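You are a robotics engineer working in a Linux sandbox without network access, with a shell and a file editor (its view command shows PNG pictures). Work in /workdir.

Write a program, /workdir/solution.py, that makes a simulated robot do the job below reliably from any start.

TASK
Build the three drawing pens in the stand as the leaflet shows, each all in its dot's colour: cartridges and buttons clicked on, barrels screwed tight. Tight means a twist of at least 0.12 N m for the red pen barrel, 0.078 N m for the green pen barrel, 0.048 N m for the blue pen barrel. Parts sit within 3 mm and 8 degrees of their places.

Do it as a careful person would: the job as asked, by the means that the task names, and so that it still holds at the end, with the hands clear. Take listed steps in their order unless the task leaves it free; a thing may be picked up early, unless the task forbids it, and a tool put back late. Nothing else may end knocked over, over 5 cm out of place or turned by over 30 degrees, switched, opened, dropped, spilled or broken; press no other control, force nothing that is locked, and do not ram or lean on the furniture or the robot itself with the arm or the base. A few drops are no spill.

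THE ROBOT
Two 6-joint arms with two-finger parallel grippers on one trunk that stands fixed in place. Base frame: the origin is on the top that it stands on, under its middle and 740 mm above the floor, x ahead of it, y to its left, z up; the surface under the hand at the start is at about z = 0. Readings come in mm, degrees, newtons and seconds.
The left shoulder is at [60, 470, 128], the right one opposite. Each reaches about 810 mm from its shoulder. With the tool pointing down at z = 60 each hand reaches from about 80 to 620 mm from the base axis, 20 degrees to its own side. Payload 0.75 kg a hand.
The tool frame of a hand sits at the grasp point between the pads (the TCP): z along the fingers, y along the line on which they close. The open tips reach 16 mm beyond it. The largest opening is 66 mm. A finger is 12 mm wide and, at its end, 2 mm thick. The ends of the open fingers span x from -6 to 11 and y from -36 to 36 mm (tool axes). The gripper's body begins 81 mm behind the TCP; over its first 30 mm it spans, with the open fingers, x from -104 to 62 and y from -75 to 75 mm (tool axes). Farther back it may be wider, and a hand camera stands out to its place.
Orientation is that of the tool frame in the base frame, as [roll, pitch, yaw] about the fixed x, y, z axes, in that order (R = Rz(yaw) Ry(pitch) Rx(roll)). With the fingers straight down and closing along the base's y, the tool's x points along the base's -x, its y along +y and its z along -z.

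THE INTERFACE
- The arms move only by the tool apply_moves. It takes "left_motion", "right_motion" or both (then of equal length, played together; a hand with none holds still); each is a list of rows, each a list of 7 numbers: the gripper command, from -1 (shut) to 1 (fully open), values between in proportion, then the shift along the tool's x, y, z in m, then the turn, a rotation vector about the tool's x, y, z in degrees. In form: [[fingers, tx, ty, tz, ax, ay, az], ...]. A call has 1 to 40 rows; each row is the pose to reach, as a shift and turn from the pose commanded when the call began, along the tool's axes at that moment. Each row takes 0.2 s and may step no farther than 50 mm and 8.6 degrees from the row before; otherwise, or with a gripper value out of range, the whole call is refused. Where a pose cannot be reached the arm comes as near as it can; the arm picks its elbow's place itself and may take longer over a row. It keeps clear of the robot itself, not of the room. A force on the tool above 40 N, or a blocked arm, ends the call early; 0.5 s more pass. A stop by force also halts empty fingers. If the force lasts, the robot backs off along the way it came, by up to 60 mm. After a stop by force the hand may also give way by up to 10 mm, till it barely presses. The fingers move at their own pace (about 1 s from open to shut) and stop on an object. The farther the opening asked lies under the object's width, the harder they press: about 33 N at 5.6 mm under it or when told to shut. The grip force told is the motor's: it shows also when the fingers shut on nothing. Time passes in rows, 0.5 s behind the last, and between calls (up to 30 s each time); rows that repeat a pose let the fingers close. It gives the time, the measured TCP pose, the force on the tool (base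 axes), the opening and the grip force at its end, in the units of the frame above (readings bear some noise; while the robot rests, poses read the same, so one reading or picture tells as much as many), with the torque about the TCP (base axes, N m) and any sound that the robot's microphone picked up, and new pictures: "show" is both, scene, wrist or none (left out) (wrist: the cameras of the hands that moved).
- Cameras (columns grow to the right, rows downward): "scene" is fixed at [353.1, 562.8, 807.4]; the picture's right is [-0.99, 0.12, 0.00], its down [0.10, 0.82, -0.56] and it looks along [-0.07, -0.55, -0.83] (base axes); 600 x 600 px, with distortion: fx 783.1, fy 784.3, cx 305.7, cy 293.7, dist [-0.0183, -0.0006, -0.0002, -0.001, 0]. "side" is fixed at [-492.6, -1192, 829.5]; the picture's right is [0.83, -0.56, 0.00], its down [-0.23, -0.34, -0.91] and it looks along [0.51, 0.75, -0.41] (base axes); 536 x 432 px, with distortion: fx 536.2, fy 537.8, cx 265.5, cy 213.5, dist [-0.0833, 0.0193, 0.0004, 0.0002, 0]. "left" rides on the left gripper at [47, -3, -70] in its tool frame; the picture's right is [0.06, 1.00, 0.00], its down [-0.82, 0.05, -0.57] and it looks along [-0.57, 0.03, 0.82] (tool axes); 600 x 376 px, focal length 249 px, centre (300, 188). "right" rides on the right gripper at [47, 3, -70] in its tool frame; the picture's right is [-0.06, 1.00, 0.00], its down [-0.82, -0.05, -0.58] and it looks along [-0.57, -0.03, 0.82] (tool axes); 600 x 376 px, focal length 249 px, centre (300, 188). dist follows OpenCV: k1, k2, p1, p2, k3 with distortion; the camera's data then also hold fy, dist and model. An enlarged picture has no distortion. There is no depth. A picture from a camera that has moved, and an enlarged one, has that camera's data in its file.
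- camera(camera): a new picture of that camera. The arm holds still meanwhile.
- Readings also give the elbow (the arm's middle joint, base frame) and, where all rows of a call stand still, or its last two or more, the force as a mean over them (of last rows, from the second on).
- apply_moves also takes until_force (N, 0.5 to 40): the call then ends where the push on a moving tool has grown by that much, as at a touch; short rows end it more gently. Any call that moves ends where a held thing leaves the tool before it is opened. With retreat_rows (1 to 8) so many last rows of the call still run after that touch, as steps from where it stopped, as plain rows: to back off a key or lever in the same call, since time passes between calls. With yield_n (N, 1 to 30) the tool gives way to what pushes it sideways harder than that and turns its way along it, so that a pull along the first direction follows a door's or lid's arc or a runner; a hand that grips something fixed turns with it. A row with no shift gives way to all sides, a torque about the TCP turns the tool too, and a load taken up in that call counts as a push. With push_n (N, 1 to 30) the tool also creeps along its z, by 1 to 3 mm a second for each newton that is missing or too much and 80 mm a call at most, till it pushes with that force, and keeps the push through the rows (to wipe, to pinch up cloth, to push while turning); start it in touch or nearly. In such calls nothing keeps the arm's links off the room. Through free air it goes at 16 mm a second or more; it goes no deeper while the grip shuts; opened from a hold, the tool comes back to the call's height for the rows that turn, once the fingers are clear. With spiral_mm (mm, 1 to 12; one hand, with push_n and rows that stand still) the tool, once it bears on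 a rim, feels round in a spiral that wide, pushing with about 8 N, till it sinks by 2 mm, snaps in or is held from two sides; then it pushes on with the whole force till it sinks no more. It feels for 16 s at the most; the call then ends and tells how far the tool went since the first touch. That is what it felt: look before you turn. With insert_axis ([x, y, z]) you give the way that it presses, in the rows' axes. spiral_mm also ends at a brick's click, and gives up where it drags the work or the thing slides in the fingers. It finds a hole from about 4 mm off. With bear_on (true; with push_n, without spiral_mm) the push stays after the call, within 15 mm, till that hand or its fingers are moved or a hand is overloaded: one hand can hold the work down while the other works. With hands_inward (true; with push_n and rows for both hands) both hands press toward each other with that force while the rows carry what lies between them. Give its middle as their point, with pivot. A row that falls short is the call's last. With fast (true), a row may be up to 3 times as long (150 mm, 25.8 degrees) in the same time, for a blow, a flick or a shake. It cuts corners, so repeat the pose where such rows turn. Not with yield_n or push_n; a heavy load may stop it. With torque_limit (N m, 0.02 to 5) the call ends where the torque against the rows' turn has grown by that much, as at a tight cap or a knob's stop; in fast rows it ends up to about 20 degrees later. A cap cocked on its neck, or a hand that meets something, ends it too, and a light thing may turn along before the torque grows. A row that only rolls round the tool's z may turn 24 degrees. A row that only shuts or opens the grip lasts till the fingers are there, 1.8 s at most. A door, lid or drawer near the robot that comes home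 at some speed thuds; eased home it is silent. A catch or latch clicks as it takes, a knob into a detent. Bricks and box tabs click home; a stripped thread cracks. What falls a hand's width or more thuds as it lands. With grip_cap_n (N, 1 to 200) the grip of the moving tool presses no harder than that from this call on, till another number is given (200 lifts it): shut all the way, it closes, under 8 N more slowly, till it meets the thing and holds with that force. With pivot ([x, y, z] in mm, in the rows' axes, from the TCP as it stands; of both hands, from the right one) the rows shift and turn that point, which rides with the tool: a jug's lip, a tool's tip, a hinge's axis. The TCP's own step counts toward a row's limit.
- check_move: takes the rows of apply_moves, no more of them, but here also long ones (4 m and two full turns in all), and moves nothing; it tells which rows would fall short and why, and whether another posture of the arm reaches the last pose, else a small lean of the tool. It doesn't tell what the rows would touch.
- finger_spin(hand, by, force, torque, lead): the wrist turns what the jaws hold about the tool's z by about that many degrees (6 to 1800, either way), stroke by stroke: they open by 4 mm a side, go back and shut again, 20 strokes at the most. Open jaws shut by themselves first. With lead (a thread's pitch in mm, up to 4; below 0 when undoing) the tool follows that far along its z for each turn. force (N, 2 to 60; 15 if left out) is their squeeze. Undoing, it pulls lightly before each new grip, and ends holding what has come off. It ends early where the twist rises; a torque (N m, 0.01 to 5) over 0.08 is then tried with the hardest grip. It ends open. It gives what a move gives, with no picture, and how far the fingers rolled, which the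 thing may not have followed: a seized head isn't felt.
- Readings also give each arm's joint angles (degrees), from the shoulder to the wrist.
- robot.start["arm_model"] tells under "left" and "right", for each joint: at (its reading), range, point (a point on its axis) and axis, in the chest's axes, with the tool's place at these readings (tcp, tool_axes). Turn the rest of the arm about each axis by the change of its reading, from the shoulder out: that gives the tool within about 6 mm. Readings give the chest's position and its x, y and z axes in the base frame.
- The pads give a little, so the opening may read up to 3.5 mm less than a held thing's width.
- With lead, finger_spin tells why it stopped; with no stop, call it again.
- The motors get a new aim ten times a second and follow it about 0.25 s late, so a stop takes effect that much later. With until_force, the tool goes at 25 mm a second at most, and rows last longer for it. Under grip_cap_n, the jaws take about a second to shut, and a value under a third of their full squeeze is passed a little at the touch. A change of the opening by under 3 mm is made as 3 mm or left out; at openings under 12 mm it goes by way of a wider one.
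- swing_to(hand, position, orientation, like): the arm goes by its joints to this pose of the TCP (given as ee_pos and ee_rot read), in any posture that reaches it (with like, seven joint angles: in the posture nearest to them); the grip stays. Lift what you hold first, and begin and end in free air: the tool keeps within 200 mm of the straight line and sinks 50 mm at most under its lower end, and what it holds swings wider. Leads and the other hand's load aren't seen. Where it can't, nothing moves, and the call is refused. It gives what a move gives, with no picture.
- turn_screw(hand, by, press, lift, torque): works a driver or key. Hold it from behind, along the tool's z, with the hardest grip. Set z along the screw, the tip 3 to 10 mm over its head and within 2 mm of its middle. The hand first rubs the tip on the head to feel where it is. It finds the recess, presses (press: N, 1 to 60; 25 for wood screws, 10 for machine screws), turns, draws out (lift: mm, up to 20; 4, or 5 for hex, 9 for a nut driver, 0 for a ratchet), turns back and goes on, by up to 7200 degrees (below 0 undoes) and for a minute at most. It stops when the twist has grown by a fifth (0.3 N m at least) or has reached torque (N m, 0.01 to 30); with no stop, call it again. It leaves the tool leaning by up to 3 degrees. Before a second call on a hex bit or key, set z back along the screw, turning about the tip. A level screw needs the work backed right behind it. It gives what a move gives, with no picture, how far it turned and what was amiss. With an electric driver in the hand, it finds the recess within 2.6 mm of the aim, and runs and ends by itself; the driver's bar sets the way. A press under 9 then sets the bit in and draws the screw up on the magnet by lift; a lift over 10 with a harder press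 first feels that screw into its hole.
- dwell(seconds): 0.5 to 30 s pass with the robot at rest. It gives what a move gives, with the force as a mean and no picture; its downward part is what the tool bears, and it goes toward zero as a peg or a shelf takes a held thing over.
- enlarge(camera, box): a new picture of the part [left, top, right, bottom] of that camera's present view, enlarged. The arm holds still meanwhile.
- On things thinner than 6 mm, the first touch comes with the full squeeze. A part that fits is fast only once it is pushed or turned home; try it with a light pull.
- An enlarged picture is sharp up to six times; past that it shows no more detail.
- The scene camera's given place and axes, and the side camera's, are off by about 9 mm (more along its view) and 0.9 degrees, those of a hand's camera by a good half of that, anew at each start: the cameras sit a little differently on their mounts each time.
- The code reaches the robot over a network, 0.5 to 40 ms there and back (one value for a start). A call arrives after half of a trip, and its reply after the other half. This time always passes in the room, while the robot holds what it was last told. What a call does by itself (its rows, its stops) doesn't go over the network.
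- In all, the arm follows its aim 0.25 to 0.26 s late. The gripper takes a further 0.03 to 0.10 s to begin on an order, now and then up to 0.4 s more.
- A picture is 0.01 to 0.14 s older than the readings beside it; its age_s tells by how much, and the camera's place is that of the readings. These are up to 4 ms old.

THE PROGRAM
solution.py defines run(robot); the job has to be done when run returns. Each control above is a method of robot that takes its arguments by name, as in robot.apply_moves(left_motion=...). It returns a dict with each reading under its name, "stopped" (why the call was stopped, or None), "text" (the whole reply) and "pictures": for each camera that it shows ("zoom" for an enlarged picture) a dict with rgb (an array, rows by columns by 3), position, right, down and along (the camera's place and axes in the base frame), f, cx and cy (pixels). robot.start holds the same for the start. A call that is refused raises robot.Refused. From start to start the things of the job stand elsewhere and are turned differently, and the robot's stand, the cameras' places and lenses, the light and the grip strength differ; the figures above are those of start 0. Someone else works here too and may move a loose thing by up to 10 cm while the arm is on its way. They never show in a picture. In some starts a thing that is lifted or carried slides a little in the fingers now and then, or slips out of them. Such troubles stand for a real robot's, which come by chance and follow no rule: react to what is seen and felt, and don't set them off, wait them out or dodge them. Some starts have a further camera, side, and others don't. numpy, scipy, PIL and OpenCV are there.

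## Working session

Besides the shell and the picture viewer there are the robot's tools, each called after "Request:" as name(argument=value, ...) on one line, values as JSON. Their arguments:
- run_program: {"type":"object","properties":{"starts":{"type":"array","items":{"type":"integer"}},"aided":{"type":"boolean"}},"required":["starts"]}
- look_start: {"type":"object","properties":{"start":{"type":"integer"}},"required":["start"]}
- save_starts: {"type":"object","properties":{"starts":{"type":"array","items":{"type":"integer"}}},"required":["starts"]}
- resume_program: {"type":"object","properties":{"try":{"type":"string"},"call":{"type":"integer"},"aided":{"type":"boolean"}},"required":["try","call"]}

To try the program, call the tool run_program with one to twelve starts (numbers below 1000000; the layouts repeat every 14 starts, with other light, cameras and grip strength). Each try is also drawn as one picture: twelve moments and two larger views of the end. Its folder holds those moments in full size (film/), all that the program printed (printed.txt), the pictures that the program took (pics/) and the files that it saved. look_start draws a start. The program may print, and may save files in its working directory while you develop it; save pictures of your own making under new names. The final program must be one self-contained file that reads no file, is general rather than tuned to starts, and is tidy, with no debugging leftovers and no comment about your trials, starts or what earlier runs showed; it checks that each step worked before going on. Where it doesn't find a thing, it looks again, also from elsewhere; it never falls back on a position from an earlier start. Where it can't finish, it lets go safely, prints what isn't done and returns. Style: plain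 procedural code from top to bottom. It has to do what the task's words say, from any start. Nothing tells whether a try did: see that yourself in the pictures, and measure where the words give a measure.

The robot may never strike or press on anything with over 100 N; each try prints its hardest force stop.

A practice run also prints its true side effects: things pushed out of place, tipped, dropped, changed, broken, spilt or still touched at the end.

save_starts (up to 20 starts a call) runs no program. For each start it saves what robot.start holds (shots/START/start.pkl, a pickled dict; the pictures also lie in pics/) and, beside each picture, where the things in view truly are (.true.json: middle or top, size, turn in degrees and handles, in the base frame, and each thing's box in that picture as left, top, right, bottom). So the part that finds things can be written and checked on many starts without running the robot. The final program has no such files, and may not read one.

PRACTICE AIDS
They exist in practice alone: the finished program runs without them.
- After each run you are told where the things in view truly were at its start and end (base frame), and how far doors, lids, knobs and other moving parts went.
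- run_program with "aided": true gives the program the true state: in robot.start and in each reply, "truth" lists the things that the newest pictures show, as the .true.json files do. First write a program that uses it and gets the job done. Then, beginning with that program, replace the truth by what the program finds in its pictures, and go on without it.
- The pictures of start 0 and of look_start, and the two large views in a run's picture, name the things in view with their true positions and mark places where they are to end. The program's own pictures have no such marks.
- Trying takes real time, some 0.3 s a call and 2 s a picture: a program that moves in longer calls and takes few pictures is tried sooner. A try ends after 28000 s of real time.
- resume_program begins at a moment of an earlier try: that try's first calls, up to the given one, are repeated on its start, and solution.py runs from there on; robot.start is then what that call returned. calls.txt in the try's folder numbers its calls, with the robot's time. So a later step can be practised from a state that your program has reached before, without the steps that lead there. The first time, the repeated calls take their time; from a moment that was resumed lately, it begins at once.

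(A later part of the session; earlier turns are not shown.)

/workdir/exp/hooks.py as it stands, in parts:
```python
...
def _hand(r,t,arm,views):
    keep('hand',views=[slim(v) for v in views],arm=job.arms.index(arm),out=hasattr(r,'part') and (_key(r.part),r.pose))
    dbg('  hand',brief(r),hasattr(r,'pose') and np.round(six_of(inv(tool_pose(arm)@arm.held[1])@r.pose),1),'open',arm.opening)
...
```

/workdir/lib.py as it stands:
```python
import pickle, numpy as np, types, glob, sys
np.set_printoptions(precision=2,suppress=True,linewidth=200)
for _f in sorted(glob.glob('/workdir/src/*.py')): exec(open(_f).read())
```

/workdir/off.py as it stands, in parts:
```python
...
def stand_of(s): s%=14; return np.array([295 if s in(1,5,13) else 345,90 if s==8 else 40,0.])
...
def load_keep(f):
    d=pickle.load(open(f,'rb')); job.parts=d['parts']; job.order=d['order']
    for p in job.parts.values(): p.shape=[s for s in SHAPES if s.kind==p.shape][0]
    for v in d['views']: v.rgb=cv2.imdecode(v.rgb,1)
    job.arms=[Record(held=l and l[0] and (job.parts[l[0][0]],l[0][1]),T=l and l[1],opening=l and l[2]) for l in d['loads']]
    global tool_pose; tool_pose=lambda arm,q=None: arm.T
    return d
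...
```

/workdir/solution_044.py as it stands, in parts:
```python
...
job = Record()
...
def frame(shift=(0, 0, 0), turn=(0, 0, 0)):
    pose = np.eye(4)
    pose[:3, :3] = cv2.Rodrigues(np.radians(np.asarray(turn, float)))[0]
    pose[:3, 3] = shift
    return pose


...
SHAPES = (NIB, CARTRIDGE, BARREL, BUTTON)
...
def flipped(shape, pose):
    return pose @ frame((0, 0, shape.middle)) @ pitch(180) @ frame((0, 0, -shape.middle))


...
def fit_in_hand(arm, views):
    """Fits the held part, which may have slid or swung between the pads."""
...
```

```bash
cd /workdir && cat > solution.py <<'EOF'
def run(robot):
    s=robot.start
    print(s.get('stopped'))
    for k in ('right_ee_pos','right_ee_rot','right_force','right_opening','right_joint angles'): print(k,s[k])
    r=robot.camera(camera='right')
    for t in r.get('truth',[]):
        if t['name'].startswith(('green nib','blue nib')): print(t['name'],t['centre'],t.get('tilt'),t.get('yaw'))
EOF
grep -v '^   \[' runs/046_start138/log.txt | awk '/BEGIN green nib/{p=1} /BEGIN blue nib/{p=0} p' | head -8 | cut -c1-170; awk '$1>=127 && $1<=141' runs/046_start138/moves.txt | cut -c1-220
```

```text
[123 t314] BEGIN green nib unit
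[123 t314] plan green nib unit right shift merit -2.4 tilt 120 q [  60.   45.   62.   32.   80. -106.] cpu 0.8
[127 t329]   rest green nib unit o [ 87.2 -22.9  19.8] mid [ 97.9 -20.5  19.4] ax [56.  12.2] head 12 sc 162 sh [0.8  0.82] shift [ 0.1  0.  -0.5 -0.2]
[135 t338] picked 15.8
[141 t352] put down [-109.66   -3.76   19.5 ]
[141 t352] plan green nib unit left build merit -1.7 tilt 45 q [-40.  49.  55. -40.  94. -68.] cpu 0.0
[148 t374]   rest green nib unit o [-109.    -5.8   19.8] mid [-119.2   -1.7   19.8] ax [-53.1  21.5] head 158 sc 63 sh [0.78] shift [0. 0.]
[159 t385] picked 15.8
128 331 right 2 fetch/pick_up/slide/follow [441.3, 14.6, 38.4] [57.4, 47.1, 0.0, 56.4, -20.5, 59.3, 55.1] [0.2, 1.0, 3.2] 26.0
129 332 right 1 pick_up/settle/slide/follow [441.3, 13.2, 37.6] [57.5, 47.0, 0.0, 56.8, -21.4, 59.2, 55.4] [12.3, 17.8, -3.2] 26.0
130 333 right 2 pick_up/settle/slide/follow [441.8, 14.6, 49.6] [57.6, 46.0, 0.0, 56.5, -21.1, 59.7, 54.8] [3.0, 2.7, -6.5] 26.0
131 334 right 4 fetch/pick_up/slide/follow [441.0, 14.3, 31.7] [57.6, 47.2, 0.0, 57.7, -21.6, 57.7, 55.9] [-0.1, 1.1, 4.7] 26.0
132 335 right 1 pick_up/settle/slide/follow [441.1, 14.7, 31.7] [57.7, 47.0, 0.0, 58.3, -22.0, 57.0, 56.4] [10.7, 15.4, -4.0] 26.0
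133 336 right 1 pick_up/settle/slide/follow [441.2, 16.2, 33.8] [57.7, 47.0, 0.0, 57.9, -21.7, 57.2, 56.3] [1.4, 2.6, -6.6] 26.0
134 337 right 2 build_in/fetch/pick_up/set_grip [441.2, 16.3, 34.6] [57.7, 46.9, 0.0, 57.8, -21.6, 57.2, 56.3] [4.5, 7.7, 0.7] 15.8
135 338 right 4 fetch/pick_up/rise/follow [441.3, 16.0, 77.9] [57.6, 44.5, 0.0, 53.8, -20.3, 63.2, 53.6] [2.0, 3.3, -6.2] 15.8
136 346 right 36 fetch/put_down/travel/follow [230.0, 34.8, 82.1] [60.2, 42.1, 0.0, 59.1, 31.2, 85.3, -103.0] [-0.9, -0.8, 2.6] 15.8
137 347 right 3 fetch/put_down/slide/follow [230.1, 36.1, 44.4] [60.3, 44.8, 0.0, 61.6, 31.6, 81.1, -105.6] [0.7, 1.1, 4.9] 15.8
138 348 right 2 fetch/put_down/slide/follow [229.7, 36.3, 39.9] [60.3, 45.0, 0.0, 62.2, 31.9, 80.3, -105.9] [2.4, 1.5, 6.9] 15.8
139 349 right 2 build_in/fetch/put_down/let_go [229.9, 36.6, 40.0] [60.2, 45.0, 0.0, 62.2, 32.1, 80.2, -105.9] [-2.9, -4.3, -0.3] 15.8
140 350 right 2 fetch/put_down/let_go/set_grip [229.9, 36.6, 40.1] [60.2, 45.0, 0.0, 62.2, 32.1, 80.2, -105.9] [-1.4, -1.7, -0.3] 26.8
141 352 right 4 put_down/let_go/rise/follow [230.7, 35.9, 85.6] [60.1, 42.3, 0.0, 58.2, 31.4, 85.9, -102.9] [1.5, 3.7, -5.9] 26.8
```

Request:
resume_program(try="045_start138", call=146, aided=true)

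```text
start 138: the program ran to its end; ended at 390 s after 1 calls; force stops 0; side effects: dp nib green is still touched; dp nib blue is still touched; picture: runs/048_start138/film.png
truly, at the start (base frame, mm): red nib unit middle [490.0, 245.0, 20.0], turned 179.0 degrees; green nib unit middle [439.0, 18.0, 20.0], turned -167.0 degrees; blue nib unit middle [272.0, 64.0, 20.0], turned -41.0 degrees; red ink cartridge middle [395.0, 210.0, 40.0], turned -90.0 degrees; red pen barrel middle [395.0, -130.0, 55.0], turned -90.0 degrees; red end button middle [447.0, -295.0, 20.0], turned -47.0 degrees; green ink cartridge middle [395.0, 320.0, 40.0], turned -90.0 degrees; green pen barrel middle [395.0, -185.0, 55.0], turned -90.0 degrees; green end button middle [439.0, 108.0, 20.0], turned 3.0 degrees; blue ink cartridge middle [395.0, 265.0, 40.0], turned -90.0 degrees; blue pen barrel middle [395.0, -240.0, 55.0], turned -90.0 degrees; blue end button middle [477.0, -200.0, 20.0], turned 103.0 degrees; pen stand middle [345.0, 40.0, 30.0], turned -90.0 degrees; pen parts board middle [345.0, 40.0, 19.0], turned -90.0 degrees
truly, at the end (base frame, mm): red nib unit middle [353.0, 100.0, 47.0], turned -150.0 degrees; green nib unit middle [230.0, 41.0, 34.0], turned 137.0 degrees; blue nib unit middle [226.0, 34.0, 19.0], turned 169.0 degrees; red ink cartridge middle [395.0, 210.0, 40.0], turned -90.0 degrees; red pen barrel middle [395.0, -130.0, 55.0], turned -90.0 degrees; red end button middle [447.0, -295.0, 20.0], turned -47.0 degrees; green ink cartridge middle [395.0, 320.0, 40.0], turned -90.0 degrees; green pen barrel middle [395.0, -185.0, 55.0], turned -90.0 degrees; green end button middle [439.0, 108.0, 20.0], turned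 3.0 degrees; blue ink cartridge middle [395.0, 265.0, 40.0], turned -90.0 degrees; blue pen barrel middle [395.0, -240.0, 55.0], turned -90.0 degrees; blue end button middle [477.0, -200.0, 20.0], turned 103.0 degrees; pen stand middle [345.0, 40.0, 30.0], turned -90.0 degrees; pen parts board middle [345.0, 40.0, 19.0], turned -90.0 degrees; drawing pen set leaflet middle [612.0, 55.0, 133.0], turned -90.0 degrees
None
right_ee_pos [229.4, 40.5, 51.7]
right_ee_rot [-177.9, 32.7, -19.0]
right_force [-2.4, -9.2, 20.1]
right_opening 15.8
right_joint angles [60.2, 44.1, 0.0, 61.7, 32.9, 80.4, -107.8]
green nib unit [230.0, 41.0, 34.0] 88 137.0
blue nib unit [226.0, 34.0, 19.0] 90 169.0
```

Request:
resume_program(try="045_start138", call=149, aided=true)

```text
start 138: the program ran to its end; ended at 393 s after 1 calls; force stops 1, the hardest at 40 N; side effects: dp nib green is still touched; dp nib blue is still touched; picture: runs/049_start138/film.png
truly, at the start (base frame, mm): red nib unit middle [490.0, 245.0, 20.0], turned 179.0 degrees; green nib unit middle [439.0, 18.0, 20.0], turned -167.0 degrees; blue nib unit middle [272.0, 64.0, 20.0], turned -41.0 degrees; red ink cartridge middle [395.0, 210.0, 40.0], turned -90.0 degrees; red pen barrel middle [395.0, -130.0, 55.0], turned -90.0 degrees; red end button middle [447.0, -295.0, 20.0], turned -47.0 degrees; green ink cartridge middle [395.0, 320.0, 40.0], turned -90.0 degrees; green pen barrel middle [395.0, -185.0, 55.0], turned -90.0 degrees; green end button middle [439.0, 108.0, 20.0], turned 3.0 degrees; blue ink cartridge middle [395.0, 265.0, 40.0], turned -90.0 degrees; blue pen barrel middle [395.0, -240.0, 55.0], turned -90.0 degrees; blue end button middle [477.0, -200.0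, 20.0], turned 103.0 degrees; pen stand middle [345.0, 40.0, 30.0], turned -90.0 degrees; pen parts board middle [345.0, 40.0, 19.0], turned -90.0 degrees
truly, at the end (base frame, mm): red nib unit middle [353.0, 100.0, 47.0], turned -150.0 degrees; green nib unit middle [230.0, 43.0, 35.0], turned 91.0 degrees; blue nib unit middle [226.0, 36.0, 19.0], turned -35.0 degrees; red ink cartridge middle [395.0, 210.0, 40.0], turned -90.0 degrees; red pen barrel middle [395.0, -130.0, 55.0], turned -90.0 degrees; red end button middle [447.0, -295.0, 20.0], turned -47.0 degrees; green ink cartridge middle [395.0, 320.0, 40.0], turned -90.0 degrees; green pen barrel middle [395.0, -185.0, 55.0], turned -90.0 degrees; green end button middle [439.0, 108.0, 20.0], turned 3.0 degrees; blue ink cartridge middle [395.0, 265.0, 40.0], turned -90.0 degrees; blue pen barrel middle [395.0, -240.0, 55.0], turned -90.0 degrees; blue end button middle [477.0, -200.0, 20.0], turned 103.0 degrees; pen stand middle [345.0, 40.0, 30.0], turned -90.0 degrees; pen parts board middle [345.0, 40.0, 19.0], turned -90.0 degrees; drawing pen set leaflet middle [612.0, 55.0, 133.0], turned -90.0 degrees
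stopped in row 2 (right hand): the force on the tool passed its limit at 40 N (the readings are from after the stop); the commanded pose is now the measured one
right_ee_pos [229.5, 42.1, 51.8]
right_ee_rot [-177.3, 32.2, -18.2]
right_force [6.5, 9.4, 3.2]
right_opening 15.8
right_joint angles [60.4, 44.2, 0.0, 61.4, 32.5, 80.2, -108.1]
green nib unit [230.0, 43.0, 35.0] 90 90.0
blue nib unit [226.0, 36.0, 19.0] 90 -36.0
```

```bash
cd /workdir && cp solution_044.py solution.py && cat > tmp_t.py <<'EOF'
exec(open('/workdir/off.py').read())
import multiprocessing as mp
def one(f):
    d=load_keep(f); s=int(f.split('start')[1].split('/')[0]); job.stand=frame(stand_of(s))
    if not d['out']: return None
    arm=job.arms[d['arm']]; part,in_tool=arm.held
    good=fit_in_hand(arm,d['views'])
    arm.held=part,flipped(part.shape,in_tool); t=time.time()
    bad=fit_in_hand(arm,d['views'])
    return part.shape.kind,f,good.share,good.score,bad.share,bad.score,time.time()-t
fs=sorted(glob.glob('/workdir/runs/04[036]_start*/k*_hand.pkl'))
with mp.Pool(2) as P: R=[r for r in P.imap(one,fs) if r]
pickle.dump(R,open('/tmp/flip.pkl','wb'))
for sh in SHAPES:
    a=np.array([r[2:] for r in R if r[0]==sh.kind]); q=[0,2,10,50,90,98,100]
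    print(sh.kind,len(a),'good share',np.percentile(a[:,0],q),'bad share',np.percentile(a[:,2],q),'ratio bad/good',np.percentile(a[:,3]/a[:,1],q),'cpu',a[:,4].mean())
EOF
OMP_NUM_THREADS=1 timeout 570 python3 tmp_t.py
```

```text
nib unit 93 good share [0.72 0.76 0.78 0.84 0.89 0.92 0.95] bad share [0.58 0.61 0.63 0.69 0.73 0.76 0.79] ratio bad/good [0.27 0.31 0.38 0.52 0.66 0.69 0.71] cpu 0.7723436714500509
cartridge 54 good share [0.79 0.8  0.84 0.92 0.96 0.96 0.97] bad share [0.65 0.68 0.71 0.78 0.85 0.88 0.91] ratio bad/good [0.28 0.41 0.48 0.61 0.77 0.86 0.9 ] cpu 0.3108772878293638
barrel 52 good share [0.75 0.81 0.83 0.92 0.96 0.97 0.98] bad share [0.34 0.65 0.72 0.79 0.86 0.88 0.89] ratio bad/good [0.04 0.41 0.49 0.57 0.72 0.86 0.92] cpu 0.2854706599162175
button 48 good share [0.72 0.76 0.78 0.88 0.93 0.94 0.95] bad share [0.52 0.53 0.56 0.62 0.67 0.71 0.72] ratio bad/good [0.3  0.32 0.38 0.54 0.73 0.82 1.02] cpu 0.3840691198905309
```

```bash
cd /workdir; ls; md5sum solution.py solution_044.py; cat build.sh; wc -l src/*; cat ed.py; cat off.py
```

```text
__pycache__
b4.txt
bench.py
bench2.py
bench3.py
bench4.py
bench5.py
build.sh
cams.pkl
cases.pkl
clk.py
cov1.txt
cov2.txt
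cover.py
e1.py
e2.py
e3.py
e4.py
e5.py
e6.py
e7.py
ed.py
exp
kin.py
lean.py
lib.py
mont.py
off.py
pecks.py
pics
res0.pkl
res1.pkl
runs
sheet.py
shots
solution.py
solution_038.py
solution_044.py
src
src_old
src_v1
src_v2
src_v3
src_v4
src_v5
start0
t1.py
t10.py
t11.py
t12.py
t13.py
t14.py
t15.py
t16.py
t17.py
t18.py
t19.py
t2.py
t20.py
t21.py
t22.py
t23.py
t24.py
t3.py
t30.py
t31.py
t32.py
t33.py
t34.py
t35.py
t36.py
t37.py
t38.py
t4.py
t40.py
t41.py
t42.py
t43.py
t44.py
t5.py
t6.py
t7.py
t8.py
t9.py
tmp_e.py
tmp_s1.png
tmp_t.py
v
vis0.py
vs.pkl
195b6d3c2b2206831f788bbd261aa8c9  solution.py
195b6d3c2b2206831f788bbd261aa8c9  solution_044.py
#!/bin/bash
cd /workdir; if [ -z "$1" ]; then cat src/*.py > solution.py; else cat src/*.py exp/hooks.py "$@" > solution.py; fi; python3 -m py_compile solution.py
  424 src/a_base.py
  360 src/b_calib.py
  346 src/c_parts.py
  181 src/e_plan.py
  490 src/f_work.py
   79 src/g_run.py
 1880 total
def sub(path, old, new):
    s=open(path).read()
    assert s.count(old)==1, (path, old[:70], s.count(old))
    open(path,'w').write(s.replace(old,new))
def redo(path, start, end, new):
    s=open(path).read(); i=s.index(start); j=s.index(end,i+1) if end else len(s)
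    open(path,'w').write(s[:i]+new+s[j:])
A,B,C,P,F,G=['/workdir/src/'+n+'.py' for n in('a_base','b_calib','c_parts','e_plan','f_work','g_run')]
exec(open('/workdir/lib.py').read())
import json,time,os
NM={"nib unit":"nib unit","cartridge":"ink cartridge","barrel":"pen barrel","button":"end button"}
def stand_of(s): s%=14; return np.array([295 if s in(1,5,13) else 345,90 if s==8 else 40,0.])
def truth_of(s): return {t['name']:t for f in glob.glob(f'/workdir/shots/{s%14}/pics/*.true.json') for t in json.load(open(f))['things']}
def load_layout(s):
    st=pickle.load(open(f'/workdir/shots/{s}/start.pkl','rb')); job.robot=types.SimpleNamespace(start=st)
    T=truth_of(s); S=stand_of(s); job.stand=frame(S); job.parts={}; job.order=COLOURS
    job.arms=[make_arm(x) for x in('left','right')]
    for a in job.arms: apply_errors(a,np.zeros(18))
    for sh in SHAPES:
        for c in COLOURS:
            t=T.get(c+' '+NM[sh.kind]); P=None
            if t:
                C=np.array(t['centre'])-S
                if t['tilt']>45: P=frame(C,(0,0,t['yaw']+180))@pitch(180-t['tilt'] if t['tilt']!=90 else 90)@frame((0,0,-(sh.low+sh.high)/2)); P[2,3]+=-0.5*(sh is NIB)
                else: P=frame((C[0],C[1],t['foot_top_z'][0]))
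            job.parts[c,sh.kind]=Record(shape=sh,colour=c,name=c+' '+sh.kind,pose=P,truth=t,last_seen=None,begun=False,done=False,shifted=False,seated=False,view=None)
def load_job(path):
    job.__dict__.update(pickle.load(open(path,'rb')))
    for p in job.parts.values(): p.shape=[s for s in SHAPES if s.kind==p.shape.kind][0]
def load_keep(f):
    d=pickle.load(open(f,'rb')); job.parts=d['parts']; job.order=d['order']
    for p in job.parts.values(): p.shape=[s for s in SHAPES if s.kind==p.shape][0]
    for v in d['views']: v.rgb=cv2.imdecode(v.rgb,1)
    job.arms=[Record(held=l and l[0] and (job.parts[l[0][0]],l[0][1]),T=l and l[1],opening=l and l[2]) for l in d['loads']]
    global tool_pose; tool_pose=lambda arm,q=None: arm.T
    return d
def draw(view,part,pose,text=''):
    im=np.ascontiguousarray(view.rgb[...,::-1])
    if pose is not None:
        loads=[b for a in job.arms if a.held is not None and a.held[0] is not part for b in boxes_round(a.held[0].shape,a.T@a.held[1])]
        solids=np.vstack([box_planes(obstacles([o for o in job.parts.values() if o is part or (o.begun and o.colour==part.colour and o.shape.seat<part.shape.seat)])),view.hands]+([box_planes(stack(loads))] if loads else []))
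        for skin,pts,n in outline(part.shape,pose,view):
            if len(pts):
                W=carry(pose,pts); hid=blocked(view.pose[:3,3],W,solids)
                for p,h in zip(project(view,W),hid): cv2.circle(im,(int((p[0]-.5)*16),int((p[1]-.5)*16)),20,(128,128,128) if h else (255,255,0),-1,cv2.LINE_AA,4)
    cv2.putText(im,text,(4,370),0,.55,(0,0,0),3); cv2.putText(im,text,(4,370),0,.55,(0,255,255),1); return im
def sheet(ims,out='v/a.png',cols=4,w=450):
    ims=[cv2.resize(i,(w,int(w*376/600)),interpolation=cv2.INTER_AREA) for i in ims]; ims+=[ims[0]*0]*(-len(ims)%cols)
    cv2.imwrite(out,np.vstack([np.hstack(ims[i:i+cols]) for i in range(0,len(ims),cols)]))
def brief(fit):
    if not hasattr(fit,'part'): return 'nothing'
    P=fit.pose; return '%s mid %s head %.0f tilt %.0f score %.0f share %.2f'%(fit.part.name,np.round(middle_of(fit.part.shape,P),1),bearing(P[:3,2]),angle_between(P[:3,2],np.array([0,0,1.])),fit.score,fit.share)

def show(files,out='v/a.png',cols=4,w=480):
    ims=[]
    for f in files:
        d=load_keep(f)
        for v in d['views']: ims.append(draw(v,d['out'] and job.parts[d['out'][0]],d['out'][1] if d['out'] else None,f.split('start')[1][:-4]))
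    sheet(ims,out,cols,w)
def kf(run,s,*ns): return [f for n in ns for f in sorted(glob.glob(f'/workdir/runs/{run:03d}_start{s}/k{n:04d}_*.pkl'))]
def diag(view,part,pose,text=''):
    im=np.ascontiguousarray((16*np.sqrt(view.rgb[...,::-1].astype(np.float32))).clip(0,255).astype(np.uint8))
    loads=[b for a in job.arms if a.held is not None and a.held[0] is not part for b in boxes_round(a.held[0].shape,a.T@a.held[1])]
    solids=np.vstack([box_planes(obstacles([o for o in job.parts.values() if o is part or (o.begun and o.colour==part.colour and o.shape.seat<part.shape.seat)])),view.hands]+([box_planes(stack(loads))] if loads else []))
    scale=view.f/norm(middle_of(part.shape,pose)-view.pose[:3,3])
    for skin,pts,n in outline(part.shape,pose,view):
        if len(pts):
            W=carry(pose,pts); hid=blocked(view.pose[:3,3],W,solids); px=project(view,W)
            off,there=edges_across(view,part.colour if skin=='colour' else skin,px,n,max(.8*scale,2.),scale)
            for p,h,o,t in zip(px,hid,off,there):
                c=(128,128,128) if h else (255,0,255) if not t else (255,255,0) if abs(o)<.4*scale+.4 else (0,255,255)
                cv2.circle(im,(int((p[0]-.5)*16),int((p[1]-.5)*16)),20,c,-1,cv2.LINE_AA,4)
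    cv2.putText(im,text,(4,370),0,.55,(0,0,0),3); cv2.putText(im,text,(4,370),0,.55,(0,255,255),1); return im
def showd(files,out='v/a.png',cols=3,w=600,nv=2):
    ims=[]
    for f in files:
        d=load_keep(f)
        for v in d['views'][:nv]: ims.append(diag(v,job.parts[d['out'][0]],d['out'][1],f.split('start')[1][:-4]))
    sheet(ims,out,cols,w)
```

```bash
cd /workdir; cat src/f_work.py
```

```text
# ---------------------------------------------------------------- taking and putting down

def rise(arm, height):
    """Lifts the hand straight up, by less where the arm does not reach that high, or else by the shoulder alone."""
    for share in (1.0, 0.7, 0.4):
        path = line_to(arm, raised(tool_pose(arm), share * height))
        if path is not None:
            break
    else:
        path = [arm.q + np.eye(6)[1] * height / rates(arm, (0, 0, 0))[2, 1]]
    follow(arm, path, 12.0)


def let_go(arm):
    part = arm.held[0]
    send(arm, [(arm.aim + arm.q) / 2, arm.q])
    part.pose, part.view, arm.held = load_pose(arm), None, None
    set_grip(arm, gape(part.shape))
    rise(arm, RISE)


def approach(part):
    """Brings a hand over the part and makes sure that it still lies as planned; gives the plan."""
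    doubted = np.full(3, np.inf)
    for _ in range(6):
        if part.pose is None:
            search()
        if part.pose is None:
            raise Setback(f"the {part.name} is nowhere to be seen")
        plan, expected = plan_move(part), middle_of(part.shape, part.pose)
        park(other_arm(plan.arm))
        plan.arm.grip = gape(part.shape)
        travel(plan.arm, joints_for(plan.arm, raised(plan.take @ plan.grip, RISE)))
        look_again(plan.arm, part)
        if part.pose is None:
            if norm(expected - doubted) < 2.5:
                part.pose = plan.take
                return plan
            doubted = expected
            continue
        found = turned_like(part.pose, plan.take)
        if norm(middle_of(part.shape, found) - expected) < 4 and angle_between(found[:3, 2], plan.take[:3, 2]) < 8:
            if plan.kind == "drag":
                plan.place = plan.place @ inv(plan.take) @ found
            plan.take = found
            return plan
    raise Setback(f"the {part.name} does not stay where it was seen")


def drag(part, plan):
    arm, start = plan.arm, plan.take @ plan.grip
    set_grip(arm, 0.0)
    slide(arm, raised(start, 7))
    settle(arm, raised(start, 7), (PAD_X, 0, 16), within=1.0, height=2.0)
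    slide(arm, raised(start, -3.5), 3.0, touching=True)
    path = line_to(arm, raised(plan.place @ plan.grip, -3.5), raised(start, -3.5), 4.0)
    if path is None:
        raise Setback(f"the {arm.side} arm cannot draw the {part.name} out")
    follow(arm, path, 3.0, touching=True)
    part.pose, part.view = plan.place, None
    rise(arm, RISE)


def pick_up(part, plan):
    arm, shape, goal = plan.arm, part.shape, plan.take @ plan.grip
    clear = np.clip(corners_of(shape, plan.take)[:, 2].max() - carry(goal, (PAD_X, 0, FINGER_TIP[2]))[2] + 7, 10, RISE)
    slide(arm, raised(goal, clear))
    settle(arm, raised(goal, clear), within=1.2, height=2.5)
    slide(arm, goal, 6.0)
    if not settle(arm, goal, tries=12):
        raise Setback(f"the fingers do not get round the {part.name}")
    set_grip(arm, 0.0)
    if not 1.35 * shape.radius < arm.opening < 2 * shape.radius + 1.5:
        raise Setback(f"the fingers missed the {part.name}")
    arm.held, part.pose = (part, inv(plan.grip)), None
    rise(arm, RISE + 20 * (shape is BARREL and part.begun))


def put_down(arm, place):
    part, in_tool = arm.held
    goal = place @ inv(in_tool)
    travel(arm, joints_for(arm, raised(goal, RISE)))
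    slide(arm, raised(goal, 8))
    slide(arm, goal, 4.0)
    settle(arm, goal, within=4.0, tries=3)
    let_go(arm)
    part.shifted = True


# ---------------------------------------------------------------- lining up a held part

def post_watcher(arm, points, posts):
    """Brings the free hand to where its camera sees the points from the side, and not as from earlier posts."""
    watcher, centre = other_arm(arm), np.mean(points, axis=0)
    tool = tool_pose(arm)
    sweep = [joints_for(arm, raised(tool, height)) for height in (-70, -20, 25)]
    worker = np.vstack([arm_balls(arm, q, 35.0) for q in sweep + [arm.q] if q is not None])
    pen = [part for part in job.parts.values() if part.begun and norm(seat_of(part)[:2, 3] - centre[:2]) < 20]
    solids = np.vstack([box_planes(obstacles(pen)), hand_planes(tool, arm.opening)])
    own_way, swing_way = unit(centre - carry(tool, arm.mount[:3, 3])), unit(np.cross(tool[:3, 1], (0, 0, 1)))
    watcher.grip, options = FULL_OPENING, []
    for distance in (150, 190, 240, 300):
        for q, way in viewpoints(watcher, centre, distance, 22.0):
            if gap_between(arm_balls(watcher, q, FULL_OPENING), worker) > 35:
                seen = 1 - blocked(centre - distance * way, points, solids).mean()
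                fresh = min([1.0] + [0.3 + norm(way - earlier) for earlier in posts])
                across = (1 - (way @ own_way) ** 2) * (1 - way[2] ** 2) * (1 - 0.5 * (way @ swing_way) ** 2)
                value = seen ** 2 * across * fresh / (distance + 200)
                options.append(Record(q=q, way=way, merit=value * (1 - 0.05 * effort(watcher, q))))
    for option in sorted(options, key=lambda option: -option.merit)[:12]:
        if free_way(watcher, option.q, 20.0) is not None:
            posts.append(option.way)
            travel(watcher, option.q)
            return
    raise Setback("the other hand has no place to watch from")


def rim_of(pose, height, radius):
    return carry(pose, piece(None, (height, radius), corners=12).points)


def step_aside(arm, tool, rim):
    """The shift from the tool's pose that lets the hand's own camera see the rim past the held part."""
    part, in_tool = arm.held
    across, boxes = unit(np.cross(tool[:3, 1], (0, 0, 1))), obstacles()
    options = [Record(shift=np.eye(4), merit=0.0)]
    for offset in (0, 8, -8, 16, -16) if part_below(part) else ():
        moved = frame(offset * across) @ tool
        q, camera = joints_for(arm, moved), moved @ arm.mount
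        if q is not None and gaps(arm_balls(arm, q, arm.opening, arm.held), boxes).min() > 4:
            solids = np.vstack([box_planes(stack(boxes_round(part.shape, moved @ in_tool))),
                                hand_planes(moved, arm.opening)])
            seen = in_field(camera, rim) & ~blocked(camera[:3, 3], rim, solids)
            options.append(Record(shift=frame(offset * across), merit=seen.mean() - abs(offset) / 60))
    return best_of(options).shift


def fit_in_pen(part, views, guess, play):
    """Fits a part of a pen, which may lean about its socket; play is the doubt about its height."""
    spread = np.array([1.0, 1.0, play, 3.0, 3.0, 2.0 if part.shape is NIB else 0.01])
    about = frame((0, 0, STAND_TOP - 4 - part.shape.seat))
    leans = [(0, 0, 0)] + [spin(turn)[:3, 0] * 3 for turn in range(0, 360, 60)]
    best = NO_FIT
    for lean in leans:
        start = guess @ about @ frame(turn=lean) @ inv(about)
        best = best_fit([best, fit_part(part, views, start, spread, about[2, 3], (5.0, 3.0, 2.0, 1.5, 1.0))])
        if best.shares.min() > 0.7:
            break
    return best


def fit_in_hand(arm, views):
    """Fits the held part, which may have slid or swung between the pads."""
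    part, in_tool = arm.held
    shape = part.shape
    height = carry(inv(in_tool), (PAD_X, 0, 10))[2]
    about = frame((0, 0, height))
    askew = shape is NIB and arm.opening < 15.2
    spread = np.array([3.0, 1.5, 4.0, 0.7, 2.0 if shape is BUTTON else 5.0, 8.0 if shape is NIB else 0.01])
    expected = load_pose(arm)
    best = fit_part(part, views, expected, spread, height, NARROW)
    for slip, swing in itertools.product((0, -6, 6, -12, 12), (0, -12, 12)):
        moved = expected @ about @ frame((0, 0, slip), (0, swing, 0)) @ inv(about)
        best = best_fit([best] + [fit_part(part, views, moved @ spin(turn), spread, height)
                                  for turn in ((0, 15, 30, -15) if askew else (0,))])
        if best.share > 0.78 and best.shares.min() > 0.62:
            break
    return best


def agree_with(fit, closes, others):
    """Shifts further pictures from the same moment as far as the fit had to shift its own."""
    for close, other, shift in zip(closes, others, fit.shifts):
        other.pose, other.doubt = close.pose @ frame((*-shift, 0)), 0.15


def line_up(arm, place):
    """Measures the held part against what it goes on, with both hands' cameras; gives the pose that it has to take."""
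    part, in_tool = arm.held
    below, seat = part_below(part), seat_of(part)
    targets = [corners_of(part.shape, load_pose(arm))]
    targets += [corners_of(below.shape, below.pose)] if below else []
    pictures = look_at([arm, other_arm(arm)], *targets)
    if below:
        fit = fit_in_pen(below, pictures[1], below.pose, 1.0)
        if fit.shares.min() < 0.35 or fit.share < 0.5:
            return None
        agree_with(fit, pictures[1], pictures[0])
        below.pose = fit.pose
        mouth = carry(fit.pose, (0, 0, part.shape.seat + part.shape.entry - below.shape.seat))
        seat[:3, 3] = mouth - (0, 0, part.shape.entry)
    fit = fit_in_hand(arm, pictures[0])
    if fit.share < 0.5:
        return None
    arm.held = part, inv(tool_pose(arm)) @ fit.pose
    return turned_like(seat, place @ inv(in_tool) @ arm.held[1], 60 if part.shape is NIB else 0.01)


# ---------------------------------------------------------------- building a part in

def leaning_aim(arm, q, point, force):
    """The aim at which the soft joints, standing at q, press the point down with the force."""
    sinking = -rates(arm, point)[2]
    torques = force * np.degrees(sinking) / 1000
    return q + np.degrees(torques / STIFFNESS) + np.sign(sinking) * slack(q) * (0, 1, 1, 0, 0, 0)


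def peck(arm, place, sink):
    """Sets the held part down lightly on its place; tells whether it sank in rather than landing on the rim.

    Joints that turn back jump. So the part is steered over the place by the light joints, and
    lowered by the shoulder alone.
    """
    part, in_tool = arm.held
    shape, point = part.shape, in_tool[:3, 3]
    mouth = place[:3, 3] + (0, 0, shape.entry)
    hover = raised(place, shape.entry + 5) @ inv(in_tool)
    slide(arm, raised(hover, 3), 6.0)
    slide(arm, hover)
    steady, light = joints_for(arm, hover, -3.0), np.array([0.4, 0, 0, 1, 1, 0])
    for tolerance in np.linspace(0.45, 1.2, 20):
        moves, offset = rates(arm, point), mouth - carry(tool_pose(arm), point)
        fall = moves[:, 1] / moves[2, 1]
        miss = (offset - fall * offset[2])[:2]
        if norm(miss) < tolerance:
            break
        if norm(offset) > 22:
            return False
        step = light * (np.linalg.pinv((moves - np.outer(fall, moves[2]))[:2] * light) @ miss)
        height = moves[2] @ step - offset[2]
        if not 3 < height < 8:
            step[1] = (5 - height) / moves[2, 1]
        aim = arm.q + step + np.sign(step) * slack(arm.q) * (np.abs(step) * norm(moves, axis=0) > 0.15)
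        aim[[2, 5]] = steady[[2, 5]]
        send(arm, [aim])
    else:
        return False
    aim, shoulder = arm.q.copy(), np.eye(6)[1]
    aim[[2, 5]] = steady[[2, 5]]
    drop = (offset[2] - 4) / moves[2, 1]
    send(arm, [aim + shoulder * (slack(arm.q)[1] + share * drop) for share in (0.5, 1.0)])
    check_hold(arm)
    return carry(tool_pose(arm), point)[2] < mouth[2] - sink


def handy_turn(arm, place):
    """The place as it is if the hand gets there with ease, as it now holds the part; else its best turn."""
    part, in_tool = arm.held
    shape, boxes = part.shape, obstacles()
    options = [best_turn(arm, shape, raised(place, 5), inv(in_tool), boxes, turns, shape.lead_in + 13)
               for turns in ((0,), turns_of(shape))]
    if options[1] is None:
        raise Setback(f"the {part.name} sits askew in the fingers")
    stay = options[0] is not None and options[0].merit > options[1].merit - 1.5
    return place if stay else raised(options[1].pose, -5)


def enter(arm, place):
    """Lines the held part up and tries it on its place until it goes in; gives the pose in which it did.

    A cartridge sinks so little before it meets its catch that, after many tries, less will do.
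    """
    part = arm.held[0]
    shape, posts = part.shape, []

    def hover():
        return raised(place, shape.lead_in + 16) @ inv(arm.held[1])

    for attempt in range(12):
        anew = attempt == 0 or is_off(arm, hover(), 60, 12)
        if anew:
            park(other_arm(arm))
            travel(arm, joints_for(arm, hover()))
        mouth = np.vstack([rim_of(place, shape.entry + height, 4.8) for height in (0.5, -5 * (shape is not NIB))])
        aside = step_aside(arm, hover(), mouth)
        slide(arm, hover())
        slide(arm, aside @ hover())
        if anew or attempt % 3 == 0:
            end = [rim_of(aside @ hover() @ arm.held[1], height, shape.radius) for height in (0, 6)]
            post_watcher(arm, np.vstack(end + [mouth]), posts)
        measured = line_up(arm, place)
        if measured is None:
            continue
        place = measured
        if is_off(arm, aside @ hover(), 9, 6):
            place = handy_turn(arm, place)
            continue
        sink = shape.sink * (0.4 if shape is CARTRIDGE and attempt > 5 else 1.0)
        for offset in (0.0, 0.9 * (attempt > 0)):
            if peck(arm, frame(offset * spin(137 * attempt)[:3, 0]) @ place, sink) or part.seated:
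                return place
    raise Setback(f"the {part.name} does not go on")


def lean_on(arm, place, force):
    """Presses the held part straight down toward the place."""
    in_tool, goal = arm.held[1], place.copy()
    goal[2, 3] = load_pose(arm)[2, 3] - 1
    q = joints_for(arm, goal @ inv(in_tool), -5.0)
    aim = leaning_aim(arm, arm.q if q is None else q, in_tool[:3, 3], force)
    reply = send(arm, np.linspace(arm.aim, aim, 3)[1:])
    check_hold(arm)
    return reply


def press_home(arm, place, most):
    """Presses the entered part down, harder step by step, and no more once it has clicked.

    A nib unit whose corners catch on the socket is turned to and fro until it sinks.
    """
    part, in_tool = arm.held
    shape = part.shape
    if shape is BARREL:
        place = turned_like(seat_of(part), place)
        slide(arm, raised(place, 7) @ inv(in_tool), 4.0, touching=True)
    for force in range(0, most + 1, 3):
        if part.seated or lean_on(arm, place, force)["stopped"]:
            break
    for turn in (5, 10, 15, 5, -5, -10, -15):
        if shape is NIB and load_pose(arm)[2, 3] > shape.seat + 3:
            lean_on(arm, place @ spin(turn), 5)


def inspect(arm, part):
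    """How far above its seat the part stands, as both hands see it; infinite if they do not see it there."""
    for _ in range(2):
        views = look_at([arm, other_arm(arm)], corners_of(part.shape, part.pose))[0]
        for view in views:
            view.doubt = min(view.doubt, 1.0)
        fit = fit_in_pen(part, views, part.pose, 4.0)
        if fit.share > 0.55:
            part.pose = fit.pose
            return fit.pose[2, 3] - part.shape.seat
        post_watcher(arm, corners_of(part.shape, part.pose), [])
    return np.inf


def fetch(part):
    """Gets the part into a hand as it has to be held to go on, unless it stands in its place; gives the plan."""
    for _ in range(5):
        plan = approach(part)
        if in_place(part):
            return plan
        if plan.kind == "drag":
            drag(part, plan)
            continue
        pick_up(part, plan)
        if plan.kind == "build":
            return plan
        put_down(plan.arm, plan.place)
    raise Setback(f"the {part.name} cannot be taken the right way")


def put_on(arm, place):
    """Enters the held part and presses it home; one that does not click is lifted off and tried again, harder."""
    part = arm.held[0]
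    part.begun = True
    for extra in (0, 3, 9):
        press_home(arm, enter(arm, place), part.shape.push + extra)
        if part.seated or not part.shape.clicks:
            let_go(arm)
            return
        rise(arm, part.shape.lead_in + 16)
    raise Setback(f"the {part.name} does not click")


def build_in(part):
    plan = fetch(part)
    if plan.arm.held is None:
        post_watcher(plan.arm, corners_of(part.shape, part.pose), [])
    else:
        put_on(plan.arm, plan.place)
    height = inspect(plan.arm, part)
    if not part.shape.clicks and height >= part.shape.proud:
        if np.isinf(height):
            lose(part, part.pose)
        raise Setback(f"the {part.name} is not in its place")
    part.seated = True


# ---------------------------------------------------------------- screwing a barrel tight, standing a pen upright

GRIP_HEIGHT, STROKE, STROKE_OPENING = 125.0, 150.0, 32.0


def screwing_pose(arm, part, roll):
    """The tool's pose upright over the pen, with the wrist rolled to the given angle."""
    socket = seat_of(part)[:3, 3]
    out = bearing(socket - carry(arm.base, arm.shoulder))
    return frame((socket[0], socket[1], GRIP_HEIGHT), (0, 0, out)) @ pitch(180) @ spin(roll)


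def roll_by(arm, angle, step, **options):
    count = int(np.ceil(abs(angle) / step))
    return send(arm, [arm.aim + np.eye(6)[5] * angle * (i + 1) / count for i in range(count)], **options)


def reach_round(part, opening):
    """Brings the better placed hand down round the barrel, open and wound back; gives its arm."""
    boxes = obstacles([other for other in job.parts.values() if other.begun and other.colour == part.colour])
    choice = best_of(Record(arm=arm, merit=merit(arm, screwing_pose(arm, part, 0), opening, boxes))
                     for arm in job.arms)
    if choice is None:
        raise Setback(f"no hand reaches over the {part.name}")
    arm = choice.arm
    park(other_arm(arm))
    arm.grip = opening
    start = screwing_pose(arm, part, -STROKE)
    travel(arm, joints_for(arm, raised(start, RISE)))
    slide(arm, start, 6.0)
    return arm


def grip_barrel(arm, part):
    """Winds the open hand back round the barrel, grips it where it is seen, and stands it upright."""
    upright = screwing_pose(arm, part, -STROKE)
    roll_by(arm, joints_for(arm, upright)[5] - arm.aim[5] - 0.01, 20)
    views = look_at([arm], corners_of(part.shape, part.pose))[0]
    views[0].doubt = 0.2
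    fit = fit_in_pen(part, views, part.pose, 1.5)
    if fit.share > 0.55:
        part.pose = fit.pose
    axis = carry(part.pose, (0, 0, GRIP_HEIGHT - part.pose[2, 3]))
    goal = upright @ frame((carry(inv(upright), axis)[0] - 1.0, 0, 0))
    slide(arm, goal)
    settle(arm, goal, height=2.0, tries=4)
    set_grip(arm, 0.0)
    if not 11 < arm.opening < 15.5:
        raise Setback(f"the fingers missed the {part.name}")
    send(arm, [leaning_aim(arm, joints_for(arm, upright @ frame((-0.5, 0, 0))), (0, 0, 0), 3)], rest=1)


def release_barrel(arm):
    send(arm, [arm.q])
    set_grip(arm, STROKE_OPENING)


def tighten(arm, wanted):
    """Turns on in small steps until the twist is as wanted, or so far that the pads slip; gives the twist reached.

    The twist is told both by the wrist's reading and by how far the soft wrist trails its aim.
    """
    send(arm, [leaning_aim(arm, arm.q, (0, 0, 0), 3)])
    twists, peak = [], 0.0
    while peak < wanted and len(twists) < 13 and arm.aim[5] < JOINT_HIGH[5] - 3:
        roll_by(arm, 2.5, 2.5, rest=1)
        twists.append((STIFFNESS[5] * np.radians(arm.aim[5] - arm.q[5] - 0.4) + arm.twist - 0.03) / 2)
        peak = max(peak, sum(twists[-2:]) / 2)
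    return peak


def screw_tight(part):
    arm, needed, peaks = reach_round(part, STROKE_OPENING), TIGHT[part.colour], []
    for _ in range(9):
        grip_barrel(arm, part)
        peak = 0.0
        while peak < 0.06 and arm.q[5] < STROKE - 25:
            if not roll_by(arm, STROKE - 10 - arm.aim[5], 6, torque_limit=0.06)["stopped"]:
                break
            peak = tighten(arm, 1.3 * needed + 0.045)
        release_barrel(arm)
        if peak > 0.06:
            peaks.append(peak)
        if peak > 1.3 * needed + 0.02 or len(peaks) == 3:
            break
    rise(arm, RISE)
    post_watcher(arm, rim_of(seat_of(part), 2, 8.0), [])
    if inspect(arm, part) > 1.8 or max(peaks, default=0) < needed:
        raise Setback(f"the {part.name} is not tight")


def leans(part):
    return norm(part.pose[:2, 3] - seat_of(part)[:2, 3]) > 2


def stand_upright(button):
    """Takes a finished pen that leans in its socket by the barrel, and stands it upright."""
    barrel = part_below(button)
    barrel.pose = button.pose @ frame((0, 0, BARREL.seat - BUTTON.seat))
    arm = reach_round(barrel, STROKE_OPENING + 12)
    grip_barrel(arm, barrel)
    release_barrel(arm)
    button.pose, barrel.pose = seat_of(button), seat_of(barrel)
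    rise(arm, RISE + 10)
    post_watcher(arm, corners_of(BUTTON, button.pose), [])
    inspect(arm, button)
    if leans(button):
        raise Setback(f"the {button.colour} pen leans")
```

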